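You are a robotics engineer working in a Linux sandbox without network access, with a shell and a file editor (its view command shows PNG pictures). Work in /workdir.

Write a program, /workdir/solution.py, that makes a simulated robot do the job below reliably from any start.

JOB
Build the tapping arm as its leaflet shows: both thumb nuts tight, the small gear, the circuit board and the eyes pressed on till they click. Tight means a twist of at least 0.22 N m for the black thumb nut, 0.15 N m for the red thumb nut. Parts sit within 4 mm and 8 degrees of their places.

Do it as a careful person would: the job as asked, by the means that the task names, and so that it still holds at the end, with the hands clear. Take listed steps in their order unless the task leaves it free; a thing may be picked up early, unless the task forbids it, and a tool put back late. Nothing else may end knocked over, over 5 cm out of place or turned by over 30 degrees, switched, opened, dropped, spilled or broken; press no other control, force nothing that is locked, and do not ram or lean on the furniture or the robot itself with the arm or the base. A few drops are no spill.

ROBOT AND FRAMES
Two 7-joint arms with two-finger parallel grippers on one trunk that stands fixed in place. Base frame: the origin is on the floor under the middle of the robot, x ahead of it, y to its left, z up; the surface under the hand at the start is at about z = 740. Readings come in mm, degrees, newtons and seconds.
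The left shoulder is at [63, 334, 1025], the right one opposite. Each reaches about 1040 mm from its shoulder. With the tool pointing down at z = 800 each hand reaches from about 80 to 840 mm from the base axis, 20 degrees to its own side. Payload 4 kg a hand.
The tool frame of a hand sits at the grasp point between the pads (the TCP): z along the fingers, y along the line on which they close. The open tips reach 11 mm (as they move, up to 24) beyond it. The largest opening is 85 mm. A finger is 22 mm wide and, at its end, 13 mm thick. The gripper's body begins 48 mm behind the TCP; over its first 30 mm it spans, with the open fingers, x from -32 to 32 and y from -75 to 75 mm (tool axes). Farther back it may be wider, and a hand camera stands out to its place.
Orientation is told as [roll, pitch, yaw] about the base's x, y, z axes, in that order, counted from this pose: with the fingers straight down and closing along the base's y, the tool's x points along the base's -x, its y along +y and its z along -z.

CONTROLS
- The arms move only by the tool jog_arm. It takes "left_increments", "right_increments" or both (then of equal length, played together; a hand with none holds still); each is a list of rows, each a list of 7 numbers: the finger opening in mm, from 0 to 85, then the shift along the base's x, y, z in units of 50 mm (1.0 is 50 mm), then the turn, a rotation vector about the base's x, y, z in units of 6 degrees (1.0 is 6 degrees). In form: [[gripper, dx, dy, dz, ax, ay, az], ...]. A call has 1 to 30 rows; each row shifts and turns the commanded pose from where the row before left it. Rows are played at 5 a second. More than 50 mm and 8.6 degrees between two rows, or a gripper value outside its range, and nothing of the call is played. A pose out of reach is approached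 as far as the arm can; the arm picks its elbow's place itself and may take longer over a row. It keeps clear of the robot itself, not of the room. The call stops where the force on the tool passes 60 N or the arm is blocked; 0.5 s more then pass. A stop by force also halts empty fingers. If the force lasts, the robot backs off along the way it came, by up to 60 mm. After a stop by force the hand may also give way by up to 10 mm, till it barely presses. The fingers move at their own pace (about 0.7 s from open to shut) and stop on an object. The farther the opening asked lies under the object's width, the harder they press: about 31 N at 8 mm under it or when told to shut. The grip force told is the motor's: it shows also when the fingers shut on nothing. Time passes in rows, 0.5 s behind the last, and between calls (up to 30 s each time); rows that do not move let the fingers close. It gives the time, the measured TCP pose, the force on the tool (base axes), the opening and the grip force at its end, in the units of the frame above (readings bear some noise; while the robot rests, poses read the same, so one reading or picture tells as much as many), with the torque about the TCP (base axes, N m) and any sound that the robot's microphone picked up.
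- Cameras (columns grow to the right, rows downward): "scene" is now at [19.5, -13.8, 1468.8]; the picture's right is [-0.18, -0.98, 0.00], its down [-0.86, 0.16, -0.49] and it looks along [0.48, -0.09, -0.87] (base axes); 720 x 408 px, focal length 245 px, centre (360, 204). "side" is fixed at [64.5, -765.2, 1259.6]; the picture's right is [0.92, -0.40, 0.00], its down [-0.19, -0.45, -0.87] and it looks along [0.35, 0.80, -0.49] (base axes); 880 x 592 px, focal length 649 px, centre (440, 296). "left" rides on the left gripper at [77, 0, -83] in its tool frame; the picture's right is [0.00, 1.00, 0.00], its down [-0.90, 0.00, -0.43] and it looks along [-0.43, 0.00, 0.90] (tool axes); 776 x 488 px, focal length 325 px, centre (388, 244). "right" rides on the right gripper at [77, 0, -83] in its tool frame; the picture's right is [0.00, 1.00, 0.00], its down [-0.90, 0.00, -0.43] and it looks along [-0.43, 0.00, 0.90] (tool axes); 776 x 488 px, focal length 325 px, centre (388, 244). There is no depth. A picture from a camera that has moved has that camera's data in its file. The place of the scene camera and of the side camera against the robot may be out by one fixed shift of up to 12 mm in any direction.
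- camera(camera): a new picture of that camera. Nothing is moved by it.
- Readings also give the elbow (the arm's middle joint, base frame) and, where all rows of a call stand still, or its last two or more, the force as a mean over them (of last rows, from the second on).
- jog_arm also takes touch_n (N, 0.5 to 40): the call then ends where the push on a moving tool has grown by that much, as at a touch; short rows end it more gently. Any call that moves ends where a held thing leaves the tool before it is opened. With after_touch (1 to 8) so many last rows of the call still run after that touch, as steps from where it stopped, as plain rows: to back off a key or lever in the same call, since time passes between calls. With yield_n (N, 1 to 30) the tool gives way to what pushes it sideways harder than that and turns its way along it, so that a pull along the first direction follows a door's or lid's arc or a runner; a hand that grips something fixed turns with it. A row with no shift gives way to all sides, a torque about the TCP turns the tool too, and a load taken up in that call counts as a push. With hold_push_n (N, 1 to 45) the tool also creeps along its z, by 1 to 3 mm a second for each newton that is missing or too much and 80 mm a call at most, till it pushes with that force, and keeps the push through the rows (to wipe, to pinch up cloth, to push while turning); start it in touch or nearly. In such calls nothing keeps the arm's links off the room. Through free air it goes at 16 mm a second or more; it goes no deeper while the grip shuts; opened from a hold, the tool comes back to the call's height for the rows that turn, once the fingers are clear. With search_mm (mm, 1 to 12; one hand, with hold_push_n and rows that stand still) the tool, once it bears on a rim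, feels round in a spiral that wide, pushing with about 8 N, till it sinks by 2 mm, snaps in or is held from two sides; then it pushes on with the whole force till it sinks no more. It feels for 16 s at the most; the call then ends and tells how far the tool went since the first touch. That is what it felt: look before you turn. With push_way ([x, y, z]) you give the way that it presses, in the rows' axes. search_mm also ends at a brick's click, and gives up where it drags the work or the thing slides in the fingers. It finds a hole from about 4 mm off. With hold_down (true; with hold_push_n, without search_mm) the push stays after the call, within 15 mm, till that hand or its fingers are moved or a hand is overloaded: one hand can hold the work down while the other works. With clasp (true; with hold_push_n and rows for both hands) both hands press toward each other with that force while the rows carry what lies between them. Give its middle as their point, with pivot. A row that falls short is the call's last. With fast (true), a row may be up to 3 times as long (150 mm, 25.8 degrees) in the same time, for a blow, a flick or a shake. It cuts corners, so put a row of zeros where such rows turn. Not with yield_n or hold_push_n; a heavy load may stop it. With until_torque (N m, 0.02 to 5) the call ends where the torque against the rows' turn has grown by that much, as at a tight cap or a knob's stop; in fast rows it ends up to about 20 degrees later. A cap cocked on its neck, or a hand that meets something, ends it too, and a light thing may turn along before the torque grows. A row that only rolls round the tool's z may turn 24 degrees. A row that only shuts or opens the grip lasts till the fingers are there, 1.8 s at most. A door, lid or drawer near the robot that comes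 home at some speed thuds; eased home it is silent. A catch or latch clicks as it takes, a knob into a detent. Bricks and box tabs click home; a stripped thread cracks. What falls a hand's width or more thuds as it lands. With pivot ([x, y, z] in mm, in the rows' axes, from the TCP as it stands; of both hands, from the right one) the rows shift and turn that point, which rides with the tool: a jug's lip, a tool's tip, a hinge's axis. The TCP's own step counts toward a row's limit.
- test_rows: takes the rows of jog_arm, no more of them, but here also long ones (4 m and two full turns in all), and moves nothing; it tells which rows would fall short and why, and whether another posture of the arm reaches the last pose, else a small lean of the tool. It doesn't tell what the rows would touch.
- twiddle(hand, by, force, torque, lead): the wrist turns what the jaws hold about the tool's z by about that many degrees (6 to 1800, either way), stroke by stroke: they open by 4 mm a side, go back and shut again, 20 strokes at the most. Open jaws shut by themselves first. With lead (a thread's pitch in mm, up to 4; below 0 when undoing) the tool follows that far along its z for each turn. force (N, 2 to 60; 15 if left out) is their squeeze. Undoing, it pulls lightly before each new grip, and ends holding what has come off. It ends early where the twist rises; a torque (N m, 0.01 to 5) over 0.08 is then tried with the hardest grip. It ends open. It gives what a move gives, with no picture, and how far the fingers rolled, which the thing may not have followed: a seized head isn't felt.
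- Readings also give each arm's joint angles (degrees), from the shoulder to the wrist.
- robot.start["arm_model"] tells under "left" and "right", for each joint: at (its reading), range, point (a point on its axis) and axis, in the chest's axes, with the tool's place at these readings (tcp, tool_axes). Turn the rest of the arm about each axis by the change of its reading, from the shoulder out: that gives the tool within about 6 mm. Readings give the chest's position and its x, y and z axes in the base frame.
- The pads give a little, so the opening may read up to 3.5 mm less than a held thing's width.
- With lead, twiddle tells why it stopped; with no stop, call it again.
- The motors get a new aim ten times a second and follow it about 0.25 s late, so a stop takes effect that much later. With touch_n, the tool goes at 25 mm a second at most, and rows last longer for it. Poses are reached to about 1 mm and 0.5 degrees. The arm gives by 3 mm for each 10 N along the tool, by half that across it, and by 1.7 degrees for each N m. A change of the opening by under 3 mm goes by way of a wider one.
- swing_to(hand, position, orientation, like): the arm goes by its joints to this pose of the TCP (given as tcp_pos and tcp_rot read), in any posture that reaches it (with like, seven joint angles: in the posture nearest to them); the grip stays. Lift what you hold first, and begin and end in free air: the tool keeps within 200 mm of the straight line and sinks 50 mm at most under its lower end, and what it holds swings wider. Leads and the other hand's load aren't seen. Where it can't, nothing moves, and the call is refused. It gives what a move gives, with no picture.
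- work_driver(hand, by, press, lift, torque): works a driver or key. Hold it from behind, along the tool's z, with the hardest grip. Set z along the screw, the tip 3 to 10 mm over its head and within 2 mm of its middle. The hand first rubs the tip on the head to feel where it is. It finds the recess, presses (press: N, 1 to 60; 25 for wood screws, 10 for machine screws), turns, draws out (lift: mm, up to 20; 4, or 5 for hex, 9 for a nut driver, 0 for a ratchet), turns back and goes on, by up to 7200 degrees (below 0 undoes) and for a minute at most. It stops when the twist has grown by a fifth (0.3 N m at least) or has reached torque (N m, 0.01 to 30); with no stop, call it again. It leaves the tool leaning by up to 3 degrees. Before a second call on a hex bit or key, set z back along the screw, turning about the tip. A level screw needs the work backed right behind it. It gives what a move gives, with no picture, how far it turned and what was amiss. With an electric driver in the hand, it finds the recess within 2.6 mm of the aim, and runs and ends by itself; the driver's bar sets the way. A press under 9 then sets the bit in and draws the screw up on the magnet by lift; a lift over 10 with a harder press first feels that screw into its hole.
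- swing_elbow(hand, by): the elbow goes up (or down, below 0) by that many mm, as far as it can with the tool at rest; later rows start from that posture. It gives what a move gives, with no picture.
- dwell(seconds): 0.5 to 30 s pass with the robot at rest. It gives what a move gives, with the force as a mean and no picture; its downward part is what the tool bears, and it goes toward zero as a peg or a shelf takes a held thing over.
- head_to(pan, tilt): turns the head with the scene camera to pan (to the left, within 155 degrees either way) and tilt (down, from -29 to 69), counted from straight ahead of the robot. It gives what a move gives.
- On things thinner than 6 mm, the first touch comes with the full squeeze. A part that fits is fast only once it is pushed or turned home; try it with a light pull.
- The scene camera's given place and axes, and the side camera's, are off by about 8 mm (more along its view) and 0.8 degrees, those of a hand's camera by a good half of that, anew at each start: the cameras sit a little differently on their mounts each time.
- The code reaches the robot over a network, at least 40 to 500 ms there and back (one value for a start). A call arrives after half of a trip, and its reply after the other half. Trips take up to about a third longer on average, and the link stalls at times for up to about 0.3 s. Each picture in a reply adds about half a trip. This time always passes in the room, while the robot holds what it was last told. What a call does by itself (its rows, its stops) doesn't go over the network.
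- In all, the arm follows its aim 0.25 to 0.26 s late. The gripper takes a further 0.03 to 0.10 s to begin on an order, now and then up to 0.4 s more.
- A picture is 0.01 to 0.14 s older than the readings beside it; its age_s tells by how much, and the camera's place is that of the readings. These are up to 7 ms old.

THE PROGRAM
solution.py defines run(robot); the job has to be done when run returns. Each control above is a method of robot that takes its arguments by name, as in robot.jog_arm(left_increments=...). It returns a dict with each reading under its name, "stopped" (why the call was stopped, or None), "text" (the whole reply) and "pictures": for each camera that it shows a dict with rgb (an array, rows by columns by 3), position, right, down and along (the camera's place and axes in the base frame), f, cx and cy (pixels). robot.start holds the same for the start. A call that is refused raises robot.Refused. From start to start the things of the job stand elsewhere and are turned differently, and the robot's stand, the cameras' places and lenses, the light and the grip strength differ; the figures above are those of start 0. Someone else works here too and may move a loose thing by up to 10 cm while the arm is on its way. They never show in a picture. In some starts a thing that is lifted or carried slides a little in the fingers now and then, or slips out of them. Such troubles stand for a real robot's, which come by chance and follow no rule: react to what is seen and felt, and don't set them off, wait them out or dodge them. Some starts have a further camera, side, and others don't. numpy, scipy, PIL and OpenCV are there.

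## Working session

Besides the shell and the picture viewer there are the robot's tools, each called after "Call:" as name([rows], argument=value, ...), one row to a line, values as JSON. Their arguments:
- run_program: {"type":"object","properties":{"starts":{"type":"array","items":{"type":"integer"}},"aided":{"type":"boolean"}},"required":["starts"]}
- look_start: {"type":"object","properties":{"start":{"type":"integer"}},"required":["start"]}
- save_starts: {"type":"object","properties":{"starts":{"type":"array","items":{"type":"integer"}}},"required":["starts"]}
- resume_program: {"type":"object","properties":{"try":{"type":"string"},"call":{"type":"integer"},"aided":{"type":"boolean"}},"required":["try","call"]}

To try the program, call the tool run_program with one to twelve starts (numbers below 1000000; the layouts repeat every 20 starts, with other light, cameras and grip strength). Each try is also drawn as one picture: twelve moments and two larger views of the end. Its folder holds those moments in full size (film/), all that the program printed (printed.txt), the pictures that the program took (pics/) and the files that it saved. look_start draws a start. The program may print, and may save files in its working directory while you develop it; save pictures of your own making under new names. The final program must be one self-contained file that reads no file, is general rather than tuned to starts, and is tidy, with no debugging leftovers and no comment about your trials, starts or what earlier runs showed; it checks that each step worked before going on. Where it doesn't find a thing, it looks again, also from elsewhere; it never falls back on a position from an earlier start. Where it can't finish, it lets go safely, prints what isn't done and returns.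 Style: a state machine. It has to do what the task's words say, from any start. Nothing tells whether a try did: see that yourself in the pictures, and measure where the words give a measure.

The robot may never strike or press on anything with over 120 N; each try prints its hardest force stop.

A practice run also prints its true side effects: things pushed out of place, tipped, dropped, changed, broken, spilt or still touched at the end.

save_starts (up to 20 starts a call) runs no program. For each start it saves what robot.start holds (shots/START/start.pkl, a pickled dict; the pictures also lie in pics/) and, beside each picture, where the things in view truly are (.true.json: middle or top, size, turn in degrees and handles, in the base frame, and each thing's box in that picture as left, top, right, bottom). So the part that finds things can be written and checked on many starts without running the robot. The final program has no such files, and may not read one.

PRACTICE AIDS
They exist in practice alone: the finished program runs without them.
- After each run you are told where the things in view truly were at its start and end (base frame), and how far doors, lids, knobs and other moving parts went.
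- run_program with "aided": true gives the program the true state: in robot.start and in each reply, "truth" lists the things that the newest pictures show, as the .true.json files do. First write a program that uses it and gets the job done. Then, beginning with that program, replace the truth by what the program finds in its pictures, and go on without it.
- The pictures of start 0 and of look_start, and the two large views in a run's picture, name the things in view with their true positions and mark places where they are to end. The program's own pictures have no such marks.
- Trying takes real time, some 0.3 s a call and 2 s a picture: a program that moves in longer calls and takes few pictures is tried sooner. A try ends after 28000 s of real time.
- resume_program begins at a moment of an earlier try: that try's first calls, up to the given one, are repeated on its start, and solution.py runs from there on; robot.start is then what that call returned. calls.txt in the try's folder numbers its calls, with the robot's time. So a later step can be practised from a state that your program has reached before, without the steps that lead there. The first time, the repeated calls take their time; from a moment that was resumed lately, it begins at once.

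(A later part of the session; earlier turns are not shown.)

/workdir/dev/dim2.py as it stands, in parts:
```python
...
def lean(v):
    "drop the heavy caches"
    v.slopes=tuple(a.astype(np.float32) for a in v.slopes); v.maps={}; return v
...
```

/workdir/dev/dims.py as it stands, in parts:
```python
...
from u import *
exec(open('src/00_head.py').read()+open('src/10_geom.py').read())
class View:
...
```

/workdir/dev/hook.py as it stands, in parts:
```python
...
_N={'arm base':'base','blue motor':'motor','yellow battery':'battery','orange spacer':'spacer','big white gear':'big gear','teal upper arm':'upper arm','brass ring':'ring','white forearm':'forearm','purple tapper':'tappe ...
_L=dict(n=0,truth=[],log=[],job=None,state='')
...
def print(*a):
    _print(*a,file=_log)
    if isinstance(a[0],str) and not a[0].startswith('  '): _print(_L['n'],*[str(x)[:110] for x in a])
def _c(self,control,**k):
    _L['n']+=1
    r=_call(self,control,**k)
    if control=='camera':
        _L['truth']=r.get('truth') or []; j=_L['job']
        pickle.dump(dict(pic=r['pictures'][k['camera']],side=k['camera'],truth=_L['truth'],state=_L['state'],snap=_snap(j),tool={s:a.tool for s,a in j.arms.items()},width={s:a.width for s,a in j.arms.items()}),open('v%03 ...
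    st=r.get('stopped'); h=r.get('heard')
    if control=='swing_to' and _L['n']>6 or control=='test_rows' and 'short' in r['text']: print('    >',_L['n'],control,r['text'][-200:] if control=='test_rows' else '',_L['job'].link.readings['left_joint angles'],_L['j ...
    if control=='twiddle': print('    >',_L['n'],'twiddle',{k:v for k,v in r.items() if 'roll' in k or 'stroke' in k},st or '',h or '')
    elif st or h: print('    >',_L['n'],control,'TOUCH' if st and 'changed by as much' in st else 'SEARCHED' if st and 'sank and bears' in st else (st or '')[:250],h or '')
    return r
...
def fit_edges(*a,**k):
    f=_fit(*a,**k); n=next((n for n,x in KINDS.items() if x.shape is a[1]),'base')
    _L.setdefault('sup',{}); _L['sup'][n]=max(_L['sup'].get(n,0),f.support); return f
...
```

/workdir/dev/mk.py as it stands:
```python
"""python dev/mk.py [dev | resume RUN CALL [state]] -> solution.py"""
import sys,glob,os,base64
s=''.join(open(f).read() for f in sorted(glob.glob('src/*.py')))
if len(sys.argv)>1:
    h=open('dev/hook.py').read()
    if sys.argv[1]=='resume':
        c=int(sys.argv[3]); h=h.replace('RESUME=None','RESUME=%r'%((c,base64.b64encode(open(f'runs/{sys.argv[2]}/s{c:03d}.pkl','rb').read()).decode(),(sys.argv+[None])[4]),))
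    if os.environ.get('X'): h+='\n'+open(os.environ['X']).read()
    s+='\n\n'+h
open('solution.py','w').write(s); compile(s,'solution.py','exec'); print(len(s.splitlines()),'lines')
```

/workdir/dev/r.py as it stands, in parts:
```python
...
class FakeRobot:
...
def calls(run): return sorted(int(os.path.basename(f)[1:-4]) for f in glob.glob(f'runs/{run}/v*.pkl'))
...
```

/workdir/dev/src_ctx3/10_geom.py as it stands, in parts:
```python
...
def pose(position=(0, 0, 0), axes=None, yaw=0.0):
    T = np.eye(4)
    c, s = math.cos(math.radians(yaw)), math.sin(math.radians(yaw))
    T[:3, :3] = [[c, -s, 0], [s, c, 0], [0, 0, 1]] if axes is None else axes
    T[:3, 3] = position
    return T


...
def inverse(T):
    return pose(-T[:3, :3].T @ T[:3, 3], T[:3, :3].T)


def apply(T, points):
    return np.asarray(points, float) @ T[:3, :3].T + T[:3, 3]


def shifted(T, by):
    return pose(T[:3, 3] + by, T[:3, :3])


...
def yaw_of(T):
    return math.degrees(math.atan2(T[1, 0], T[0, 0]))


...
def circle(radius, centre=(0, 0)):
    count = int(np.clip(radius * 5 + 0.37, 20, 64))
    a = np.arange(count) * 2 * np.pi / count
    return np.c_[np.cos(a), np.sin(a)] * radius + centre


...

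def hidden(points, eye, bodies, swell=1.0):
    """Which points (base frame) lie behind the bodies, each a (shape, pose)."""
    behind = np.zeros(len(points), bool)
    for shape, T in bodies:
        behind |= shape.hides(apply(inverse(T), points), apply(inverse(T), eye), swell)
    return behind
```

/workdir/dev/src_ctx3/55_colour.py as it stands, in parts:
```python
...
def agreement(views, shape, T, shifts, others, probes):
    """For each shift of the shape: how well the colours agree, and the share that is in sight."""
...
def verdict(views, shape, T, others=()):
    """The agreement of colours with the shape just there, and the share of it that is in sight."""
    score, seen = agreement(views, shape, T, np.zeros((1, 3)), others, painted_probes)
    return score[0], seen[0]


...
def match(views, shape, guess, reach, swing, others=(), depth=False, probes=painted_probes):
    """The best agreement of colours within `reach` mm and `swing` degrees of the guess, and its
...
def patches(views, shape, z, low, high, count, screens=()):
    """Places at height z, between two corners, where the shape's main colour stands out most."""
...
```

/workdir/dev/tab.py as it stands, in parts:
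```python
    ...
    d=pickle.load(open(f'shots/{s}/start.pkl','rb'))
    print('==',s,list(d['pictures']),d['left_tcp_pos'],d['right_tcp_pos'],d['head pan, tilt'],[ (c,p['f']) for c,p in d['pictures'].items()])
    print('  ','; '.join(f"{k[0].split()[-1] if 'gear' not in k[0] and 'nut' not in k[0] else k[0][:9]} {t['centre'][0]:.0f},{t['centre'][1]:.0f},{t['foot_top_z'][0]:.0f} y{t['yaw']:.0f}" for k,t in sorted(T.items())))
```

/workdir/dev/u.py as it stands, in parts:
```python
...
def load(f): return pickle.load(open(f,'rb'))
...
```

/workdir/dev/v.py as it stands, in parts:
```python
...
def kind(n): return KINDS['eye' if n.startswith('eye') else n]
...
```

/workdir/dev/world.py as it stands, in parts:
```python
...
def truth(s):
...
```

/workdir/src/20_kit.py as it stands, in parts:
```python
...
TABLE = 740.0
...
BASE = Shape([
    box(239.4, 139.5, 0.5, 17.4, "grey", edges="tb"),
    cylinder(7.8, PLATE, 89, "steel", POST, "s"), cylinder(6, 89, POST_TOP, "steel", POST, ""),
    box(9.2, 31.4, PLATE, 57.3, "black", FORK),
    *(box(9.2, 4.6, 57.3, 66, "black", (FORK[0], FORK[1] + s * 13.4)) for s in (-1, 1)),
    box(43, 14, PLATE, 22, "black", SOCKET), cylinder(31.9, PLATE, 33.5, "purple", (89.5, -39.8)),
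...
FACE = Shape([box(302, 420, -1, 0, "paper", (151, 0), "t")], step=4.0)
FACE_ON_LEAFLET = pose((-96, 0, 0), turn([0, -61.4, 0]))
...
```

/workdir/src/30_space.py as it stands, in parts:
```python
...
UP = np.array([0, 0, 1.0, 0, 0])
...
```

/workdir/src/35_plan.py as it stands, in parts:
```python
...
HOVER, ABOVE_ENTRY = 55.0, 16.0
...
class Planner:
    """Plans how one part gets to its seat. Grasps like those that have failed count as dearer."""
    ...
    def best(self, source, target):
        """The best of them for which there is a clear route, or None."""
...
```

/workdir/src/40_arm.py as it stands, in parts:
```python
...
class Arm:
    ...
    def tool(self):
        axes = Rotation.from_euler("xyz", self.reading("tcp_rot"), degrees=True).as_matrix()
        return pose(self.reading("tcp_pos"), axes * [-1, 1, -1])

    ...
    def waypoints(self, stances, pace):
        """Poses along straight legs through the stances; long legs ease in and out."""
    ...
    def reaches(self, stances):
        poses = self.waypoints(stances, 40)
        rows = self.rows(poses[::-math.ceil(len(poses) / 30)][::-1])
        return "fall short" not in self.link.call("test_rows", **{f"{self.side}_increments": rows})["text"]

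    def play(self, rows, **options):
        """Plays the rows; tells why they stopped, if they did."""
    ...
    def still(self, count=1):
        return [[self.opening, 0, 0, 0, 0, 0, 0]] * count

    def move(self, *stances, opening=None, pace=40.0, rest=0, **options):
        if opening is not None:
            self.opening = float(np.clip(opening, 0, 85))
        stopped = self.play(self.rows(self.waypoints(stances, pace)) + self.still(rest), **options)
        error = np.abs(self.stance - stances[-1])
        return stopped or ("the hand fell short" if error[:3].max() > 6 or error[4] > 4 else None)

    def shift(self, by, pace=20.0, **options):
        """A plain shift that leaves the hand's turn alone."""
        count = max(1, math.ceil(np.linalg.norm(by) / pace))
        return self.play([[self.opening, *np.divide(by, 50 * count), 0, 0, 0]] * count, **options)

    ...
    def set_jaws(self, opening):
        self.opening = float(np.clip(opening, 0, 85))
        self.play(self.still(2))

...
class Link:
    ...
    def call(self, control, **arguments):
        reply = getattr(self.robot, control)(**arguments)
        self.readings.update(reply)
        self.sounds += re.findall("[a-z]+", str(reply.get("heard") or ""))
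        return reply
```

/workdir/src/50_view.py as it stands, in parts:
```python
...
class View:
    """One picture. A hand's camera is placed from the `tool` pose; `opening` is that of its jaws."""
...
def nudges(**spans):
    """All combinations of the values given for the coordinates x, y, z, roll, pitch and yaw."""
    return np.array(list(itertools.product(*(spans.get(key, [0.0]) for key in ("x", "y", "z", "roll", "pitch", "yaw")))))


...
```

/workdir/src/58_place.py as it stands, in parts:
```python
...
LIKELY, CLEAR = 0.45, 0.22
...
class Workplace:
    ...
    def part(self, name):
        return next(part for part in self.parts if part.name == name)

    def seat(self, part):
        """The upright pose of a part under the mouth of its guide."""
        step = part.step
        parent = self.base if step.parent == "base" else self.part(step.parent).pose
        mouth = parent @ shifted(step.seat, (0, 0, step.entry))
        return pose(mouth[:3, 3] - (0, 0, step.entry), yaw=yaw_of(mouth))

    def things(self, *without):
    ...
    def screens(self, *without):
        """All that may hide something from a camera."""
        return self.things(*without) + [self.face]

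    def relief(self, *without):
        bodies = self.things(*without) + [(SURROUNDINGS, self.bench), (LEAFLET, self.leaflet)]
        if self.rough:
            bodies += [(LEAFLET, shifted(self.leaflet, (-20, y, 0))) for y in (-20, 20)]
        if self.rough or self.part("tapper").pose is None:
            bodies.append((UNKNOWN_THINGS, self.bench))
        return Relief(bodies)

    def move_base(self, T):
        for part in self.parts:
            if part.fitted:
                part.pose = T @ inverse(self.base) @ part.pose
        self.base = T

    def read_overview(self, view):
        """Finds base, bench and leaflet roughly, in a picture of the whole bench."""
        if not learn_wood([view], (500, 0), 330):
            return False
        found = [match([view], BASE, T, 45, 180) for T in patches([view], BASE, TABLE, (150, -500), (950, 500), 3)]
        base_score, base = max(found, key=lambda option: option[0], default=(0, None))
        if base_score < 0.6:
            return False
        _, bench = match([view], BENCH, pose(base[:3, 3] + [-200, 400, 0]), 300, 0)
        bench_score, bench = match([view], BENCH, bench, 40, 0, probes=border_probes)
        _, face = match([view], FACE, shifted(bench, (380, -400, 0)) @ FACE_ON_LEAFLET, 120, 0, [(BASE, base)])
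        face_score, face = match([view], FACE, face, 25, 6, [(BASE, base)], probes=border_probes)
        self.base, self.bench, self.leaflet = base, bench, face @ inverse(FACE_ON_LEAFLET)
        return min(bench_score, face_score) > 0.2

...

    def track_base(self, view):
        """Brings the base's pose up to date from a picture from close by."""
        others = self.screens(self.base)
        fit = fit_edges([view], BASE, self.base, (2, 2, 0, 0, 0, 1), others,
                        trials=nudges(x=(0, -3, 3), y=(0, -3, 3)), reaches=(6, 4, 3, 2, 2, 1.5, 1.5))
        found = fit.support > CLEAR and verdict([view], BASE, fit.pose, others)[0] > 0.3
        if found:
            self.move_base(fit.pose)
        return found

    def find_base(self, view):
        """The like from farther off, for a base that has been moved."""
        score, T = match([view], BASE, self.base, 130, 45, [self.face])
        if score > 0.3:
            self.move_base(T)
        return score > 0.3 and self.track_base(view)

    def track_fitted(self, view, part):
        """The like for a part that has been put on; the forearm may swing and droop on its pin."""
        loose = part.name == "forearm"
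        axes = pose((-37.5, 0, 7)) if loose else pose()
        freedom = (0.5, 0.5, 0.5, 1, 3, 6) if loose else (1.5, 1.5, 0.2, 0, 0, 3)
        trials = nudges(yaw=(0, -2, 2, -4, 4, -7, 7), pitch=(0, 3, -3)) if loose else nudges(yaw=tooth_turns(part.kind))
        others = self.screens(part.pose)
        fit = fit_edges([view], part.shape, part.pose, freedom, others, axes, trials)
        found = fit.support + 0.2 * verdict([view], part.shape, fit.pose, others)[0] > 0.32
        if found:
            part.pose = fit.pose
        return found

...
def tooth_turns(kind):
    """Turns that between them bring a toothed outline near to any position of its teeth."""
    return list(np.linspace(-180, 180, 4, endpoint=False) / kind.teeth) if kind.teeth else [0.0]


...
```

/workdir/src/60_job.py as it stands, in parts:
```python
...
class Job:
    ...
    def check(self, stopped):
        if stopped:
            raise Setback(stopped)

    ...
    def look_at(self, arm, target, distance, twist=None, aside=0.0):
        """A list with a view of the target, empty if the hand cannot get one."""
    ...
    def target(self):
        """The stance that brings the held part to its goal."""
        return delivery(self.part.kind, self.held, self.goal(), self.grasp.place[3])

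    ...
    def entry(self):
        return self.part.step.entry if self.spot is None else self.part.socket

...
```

```bash
cd /workdir && cp -r src dev/src_ctx4 && python - <<'E'
import re
def sub(f,a,b):
    s=open(f).read(); assert s.count(a)==1,(f,a,s.count(a)); open(f,'w').write(s.replace(a,b))
sub('src/10_geom.py','''def hidden(points, eye, bodies, swell=1.0):''','''class Assembly:
    """Shapes that move as one, each with its pose in their common frame."""

    def __init__(self, bodies):
        self.bodies = bodies

    def edges(self, eye):
        found = [(T, *shape.edges(apply(inverse(T), eye))) for shape, T in self.bodies]
        found = [(apply(T, points), tangents @ T[:3, :3].T, apply(T, beside)) for T, points, tangents, beside in found]
        return [np.vstack(column) for column in zip(*found)]

    def hides(self, points, eye):
        return hidden(points, eye, self.bodies, 0.0)


def hidden(points, eye, bodies, swell=1.0):''')
sub('src/58_place.py','''        step = part.step
        parent = self.base if step.parent == "base" else self.part(step.parent).pose
        mouth = parent @ shifted(step.seat, (0, 0, step.entry))
        return pose(mouth[:3, 3] - (0, 0, step.entry), yaw=yaw_of(mouth))
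''','''        step, height = part.step, TABLE
        parent = self.base if step.parent == "base" else self.part(step.parent).pose
        mouth = parent @ shifted(step.seat, (0, 0, step.entry))
        while step.parent != "base":
            height, step = height + step.seat[2, 3], self.part(step.parent).step
        return pose((*mouth[:2, 3], height + step.seat[2, 3]), yaw=yaw_of(mouth))
''')
sub('src/58_place.py','''        _, face = match([view], FACE, shifted(bench, (380, -400, 0)) @ FACE_ON_LEAFLET, 120, 0, [(BASE, base)])
        face_score, face = match([view], FACE, face, 25, 6, [(BASE, base)], probes=border_probes)
''','''        behind_base = shifted(bench, (385, -380, 0)) @ FACE_ON_LEAFLET
        face_score, face = match([view], FACE, behind_base, 35, 6, [(BASE, base)], probes=border_probes)
''')
sub('src/58_place.py','''    def track_base(self, view):
        """Brings the base's pose up to date from a picture from close by."""
        others = self.screens(self.base)
        fit = fit_edges([view], BASE, self.base, (2, 2, 0, 0, 0, 1), others,
                        trials=nudges(x=(0, -3, 3), y=(0, -3, 3)), reaches=(6, 4, 3, 2, 2, 1.5, 1.5))
        found = fit.support > CLEAR and verdict([view], BASE, fit.pose, others)[0] > 0.3
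        if found:
            self.move_base(fit.pose)
        return found

    def find_base(self, view):
        """The like from farther off, for a base that has been moved."""
        score, T = match([view], BASE, self.base, 130, 45, [self.face])
        if score > 0.3:
            self.move_base(T)
        return score > 0.3 and self.track_base(view)
''','''    def track_base(self, view):
        """Brings the base's pose up to date from a picture from close by."""
        firm = [(BASE, self.base)] + [(part.shape, part.pose) for part in self.parts
                                      if part.fitted and part.step.parent == "base" and not part.kind.teeth]
        whole = Assembly([(shape, inverse(self.base) @ T) for shape, T in firm])
        fit = fit_edges([view], whole, self.base, (2, 2, 0, 0, 0, 1), self.screens(*(T for _, T in firm)),
                        trials=nudges(x=(0, -3, 3), y=(0, -3, 3)), reaches=(6, 4, 3, 2, 2, 1.5, 1.5))
        if fit.support > 0.28:
            self.move_base(fit.pose)
        return fit.support > 0.28

    def find_base(self, view):
        """The like from farther off, for a base that has been moved."""
        before = self.base
        score, T = match([view], BASE, before, 130, 45, [self.face])
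        self.move_base(T)
        if score > 0.3 and self.track_base(view):
            return True
        self.move_base(before)
        return False
''')
sub('src/58_place.py','''        loose = part.name == "forearm"
        axes = pose((-37.5, 0, 7)) if loose else pose()
        freedom = (0.5, 0.5, 0.5, 1, 3, 6) if loose else (1.5, 1.5, 0.2, 0, 0, 3)
        trials = nudges(yaw=(0, -2, 2, -4, 4, -7, 7), pitch=(0, 3, -3)) if loose else nudges(yaw=tooth_turns(part.kind))
''','''        axes, freedom, trials = pose(), (1.5, 1.5, 0.2, 0, 0, 3), nudges(yaw=tooth_turns(part.kind))
        if part.name == "forearm":
            axes, freedom = pose((-37.5, 0, 7)), (0.5, 0.5, 0.5, 1, 3, 6)
            trials = nudges(yaw=(0, -2, 2, -4, 4, -7, 7), pitch=(0, 3, -3))
        elif part.name == "tapper":
            axes, freedom, trials = pose((0, 0, 60)), (2, 2, 0.5, 3, 3, 0), nudges(x=(0, -2, 2), y=(0, -2, 2))
''')
sub('src/58_place.py','the forearm may swing and droop on its pin.','the forearm may swing and droop, the tapper lean.')
E
cat > dev/t36.py <<'E'
exec(open('dev/r.py').read())
for R in sorted(glob.glob('runs/01[458]_start*')):
    R=R[5:]; s=int(R.split('start')[1]); c=calls(R)[0]; d=load(f'runs/{R}/v{c:03d}.pkl')
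    if d['side']!='scene': continue
    j=Job(FakeRobot()); v=View(j.cameras['scene'],d['pic']); P=j.place; ok=P.read_overview(v); t=truth(s); T=np.array(t['tapper'][:2])
    if P.base is None: print(R,'no base'); continue
    e=P.base[:2,3]-t['base'][:2]; lf=np.array(t['leaflet'][:2]) if 'leaflet' in t else T+(237,330)
    print(R,ok,e,'bench',P.bench[:2,3]-e-T-(-150,710),'leaf',P.leaflet[:2,3]-e-lf,'%.0f'%yaw_of(P.leaflet),'%.2f'%agreement([v],FACE,P.face[1],np.zeros((1,3)),[(BASE,P.base)],border_probes)[0][0])
E
python dev/t36.py; python dev/t33.py 2>&1 | tail -1; sed -i 's/f=fit_edges(\[v\],BASE,P.base.*$/P.track_base(v); f=LAST[0]/; s/^rng=/LAST=[0]; _f=fit_edges\ndef fit_edges(*a,**k): LAST[0]=_f(*a,**k); return LAST[0]\nrng=/' dev/t33.py; python dev/t33.py
```

```text
014_start1 True [ 2.6 -4.2] bench [-9.8 -4.1] leaf [  1.8 -23.4] 1 0.36
014_start13 True [-10.9   5.4] bench [-3.7 -7.5] leaf [ 1.1 -1. ] 0 0.31
014_start6 True [-7.7 -6.2] bench [  4.1 -11.4] leaf [-0.8  1.3] 0 0.35
015_start0 True [-5.8  6.2] bench [-6.4  2.5] leaf [-2.6  0.5] -0 0.42
015_start2 True [-14.8  -1.2] bench [-4.7 -8.4] leaf [-17.4  13.5] 0 0.40
015_start3 True [1.2 4.4] bench [-5.7 -4.6] leaf [-1.9 -3.6] -1 0.41
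015_start4 True [-13.6  -6.3] bench [-11.7  -4.3] leaf [-2.  -2.1] -0 0.41
015_start5 True [-7.  -6.1] bench [-8.3 -1.1] leaf [-1.6 -4.1] -1 0.42
015_start6 True [-7.7 -5.8] bench [  4.1 -11.4] leaf [0.1 1. ] -0 0.35
015_start7 True [-15.2  16.7] bench [-2.6 -4.6] leaf [-3.6  4.4] -0 0.39
015_start8 True [ 4.3 -1.2] bench [-6.6 -1.1] leaf [ 1.6 -2.3] -1 0.35
018_start0 True [-5.8  6.6] bench [-6.4  2.1] leaf [-2.6  0.1] -0 0.42
018_start12 True [-9.5 11.9] bench [-7.2 -2.7] leaf [-0.5 -1.2] -0 0.36
018_start14 True [-10.2 -12.3] bench [-9.3 -7.8] leaf [-8.3 33.1] 0 0.40
018_start15 True [-16.2  -8.7] bench [-17.4   0.3] leaf [-5.8 -2.3] -0 0.36
018_start19 True [  3.  -10.2] bench [-12.1  -4.5] leaf [-2.4 -3.8] -1 0.40
018_start4 True [-14.   -6.8] bench [-11.5  -3.9] leaf [-1.8 -1.7] -0 0.41
018_start5 True [-7.  -6.1] bench [-8.3 -1.5] leaf [-1.6 -4.3] -1 0.41
018_start6 True [-8.5 -5. ] bench [  5.  -12.7] leaf [0.1 0.4] -0 0.35
018_start8 True [ 3.9 -1.2] bench [-6.3 -0.9] leaf [ 2.  -2.1] -1 0.34
018_start9 True [-11.1 -15.2] bench [-3.  -9.9] leaf [-1.1 -3.8] 0 0.28
[0.2  0.35 0.44 0.51] [0.11 0.16 0.27 0.47]
141 261
good lowest support
 [[  0.12   0.65   1.96   1.    15.   509.  ]
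 [  0.14   0.55   2.2    1.     4.   369.  ]
 [  0.27   0.47   1.22   1.     4.   300.  ]
 [  0.28   0.82   0.43   0.     6.   162.  ]
 [  0.29   0.65   1.97   1.     8.   392.  ]
 [  0.29   0.81   0.39   0.    14.    95.  ]
 [  0.3    0.91   1.59   1.     4.   127.  ]
 [  0.32   0.74   0.83   0.    14.    89.  ]
 [  0.33   0.     0.68   0.     5.   130.  ]
 [  0.33   0.87   0.21   0.     4.   150.  ]]
good lowest col
 [[  0.33   0.     0.68   0.     5.   130.  ]
 [  0.56   0.28   0.18   0.    15.   331.  ]
 [  0.53   0.29   0.07   0.    15.   321.  ]
 [  0.54   0.29   0.21   0.    15.   341.  ]
 [  0.49   0.3    0.03   0.    15.   311.  ]
 [  0.47   0.3    0.22   0.    15.   351.  ]
 [  0.41   0.35   0.46   0.     4.   323.  ]
 [  0.49   0.37   0.13   0.    15.   285.  ]]
bad highest
 [[  0.45   0.45   5.9    1.    15.   558.  ]
 [  0.42   0.45   6.72   1.     4.   381.  ]
 [  0.41   0.54   6.19   1.     8.   311.  ]
 [  0.4    0.52  12.42   1.     8.   418.  ]
 [  0.39   0.67   2.65   1.    15.   497.  ]
 [  0.33   0.63   4.8    1.    14.   308.  ]
 [  0.33   0.6    8.9    1.     8.   379.  ]
 [  0.31   0.6   28.8    2.    14.   406.  ]
 [  0.28   0.24   3.91   1.    15.   311.  ]
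 [  0.26   0.66   7.06   1.     8.   274.  ]
 [  0.26   0.64  14.48   1.     4.   185.  ]
 [  0.25   0.6    7.71   1.    14.   379.  ]
 [  0.24   0.74   4.68   1.     6.   286.  ]
 [  0.23  -0.13  79.23   2.    19.   304.  ]
 [  0.23   0.86   4.36   1.    14.   107.  ]
 [  0.23   0.04  18.5    1.    15.   285.  ]
 [  0.23   0.3    4.14   1.     6.   221.  ]
 [  0.22   0.72   6.32   1.    14.    89.  ]
 [  0.22   0.84   4.01   1.    15.   171.  ]
 [  0.22   0.77   8.57   1.    15.    90.  ]
 [  0.21   0.74   4.1    1.     8.   166.  ]
 [  0.21  -0.11  29.44   2.    15.   351.  ]
 [  0.21   0.54  14.31   1.     6.   255.  ]
 [  0.21   0.8    3.8    1.    14.   171.  ]
 [  0.2    0.65   3.73   1.     8.   283.  ]]
[0.19 0.32 0.41 0.45] [0.1  0.13 0.23 0.4 ]
```

```bash
cd /workdir && sed -i 's/fit.support > 0.28/fit.support > 0.25/' src/58_place.py && cat > dev/x30.py <<'E'
# dataset of fallen parts: lets go of parts on their way, and looks at them
_seat=Workplace.seat
def _nominal(self,part):
    if part.step.parent=='base' or self.part(part.step.parent).fitted: return _seat(self,part)
    return _nominal(self,self.part(part.step.parent))@part.step.seat
Workplace.seat=_nominal
_relief=Workplace.relief
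def _rel(self,*without):
    r=_relief(self,*without)
    if not _L.get('plain'):
        for c,rad in _L.get('extra',[]):
            r.patches.append((c[2]+rad,circle(rad,c[:2])))
        r.patches.sort(key=lambda p:p[0])
    return r
Workplace.relief=_rel
class DJob(Job):
    def setup(self):
        self.rng=np.random.default_rng(int(abs(sum(self.link.readings['left_tcp_pos'])+sum(self.link.readings['right_joint angles']))*10))
        self.K=int(self.rng.choice([0,0,2,4,6,7,9,10,11,12])); self.gone=[]; print('K',self.K)
    def choose(self):
        place=self.place
        if self.beaten: return self.withdraw
        left=[k for k,p in enumerate(place.parts) if not p.fitted and k not in self.gone]
        if not left: return self.withdraw
        if left[0]<self.K and not self.gone: return Job.choose(self)
        self.grasp,self.part,self.spot=None,place.parts[left[0]],None; part=self.part; self.setbacks=0
        for p in place.parts: p.lead=None
        if part.pose is not None and len(part.failures)<2:
            _L['plain']=1; self.grasp=Planner(part,place.relief(part.pose,*[place.parts[k].pose for k in self.gone]),place.seat(part)).best(part.pose,place.seat(part)) ; _L['plain']=0
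        if self.grasp is None: self.gone.append(left[0]); return self.choose
        return self.approach
    def carry(self):
        k=self.place.parts.index(self.part)
        if k<self.K and not self.gone: return Job.carry(self)
        arm=self.arm; rng=self.rng; goal=self.target()+(self.entry()+ABOVE_ENTRY)*UP
        for up in (0,15,30,50,80):
            route=self.route(arm,goal+up*UP)
            if route: break
        if not route or not arm.reaches(route): self.gone.append(k); arm.set_jaws(arm.width+10); self.held=None; arm.shift((0,0,60)); return self.choose
        self.check(arm.move(route[0]))
        rows=arm.rows(arm.waypoints(route[1:],40)); wide=min(85,arm.width+12)
        if rng.random()<(0.6 if not self.gone else 0.15):
            rows+=[[0,*rng.normal(0,1.5,2)/50,-rng.uniform(0,10)/50,0,0,0]]+arm.still(1); n=len(rows); how='seat'
        else: n=int(len(rows)*rng.uniform(.3,1)); how='way'
        rows=rows[:n]+[[wide]+list(r[1:]) for r in (rows+arm.still(3))[n:n+3]]
        arm.play(rows); arm.opening=wide; self.how=how
        return self.record
    def recover(self):
        if self.held is not None and self.arm.width<3: self.how='real'; return self.record
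        return Job.recover(self)
    def record(self):
        arm,part,place=self.arm,self.part,self.place; k=place.parts.index(part)
        lead=apply(arm.tool@self.held,part.shape.middle); self.held=None; part.pose=None; self.gone.append(k); arm.shift((0,0,70))
        def where(near):
            c=[t for t in _L['truth'] if _N.get(t['name'])==part.name and 'centre' in t and all(q.pose is None or np.linalg.norm(apply(q.pose,q.shape.middle)-t['centre'])>5 for q in place.parts if q.name==part.name)]
            return min(c,key=lambda t:np.linalg.norm(near-t['centre'])) if c else None
        _L['extra']=_L.get('extra',[])+[(np.r_[lead[:2],800],40)]
        seen=[]; self.look_at(arm,np.r_[lead[:2],TABLE+15],280); seen.append(_L['n']); t=where(lead)
        if t is None: self.link.call('camera',camera='scene'); t=where(lead)
        _L['extra'].pop()
        if t is None: print('LOST',part.name); return self.choose
        c=np.array(t['centre'],float); _L['extra'].append((c,min(np.linalg.norm(part.shape.high-part.shape.low)/2,30)))
        for twist in (70,145,215,290):
            try:
                if self.look_at(arm,c+self.rng.normal(0,8,3),210,twist): seen.append(_L['n'])
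            except Setback as e: print('  no view',e)
        t=where(c) or t
        print(f"DROP {part.name} {self.how} h{lead[2]-TABLE:.0f} d{np.linalg.norm((c-lead)[:2]):.0f} at{apply(inverse(place.base),t['centre'])} t{t.get('tilt',0)}")
        pickle.dump(dict(k=k,lead=lead,truth=t,views=seen,how=self.how,gone=list(self.gone)),open('d%02d.pkl'%k,'wb'))
        return self.choose
def _snap2(j,f=_snap):
    d=f(j); d['rest']={k:v for k,v in d['rest'].items() if k!='rng'}; return d
_snap=_snap2
_print0=_print
def print(*a):
    _print0(*a,file=_log)
    if isinstance(a[0],str) and a[0][:4] in('DROP','LOST','K'): _print0(*a)
def run(robot):
    j=DJob(robot); _L['job']=j; j.setup(); j.run()
E
X=dev/x30.py python dev/mk.py dev
```

```text
1967 lines
```

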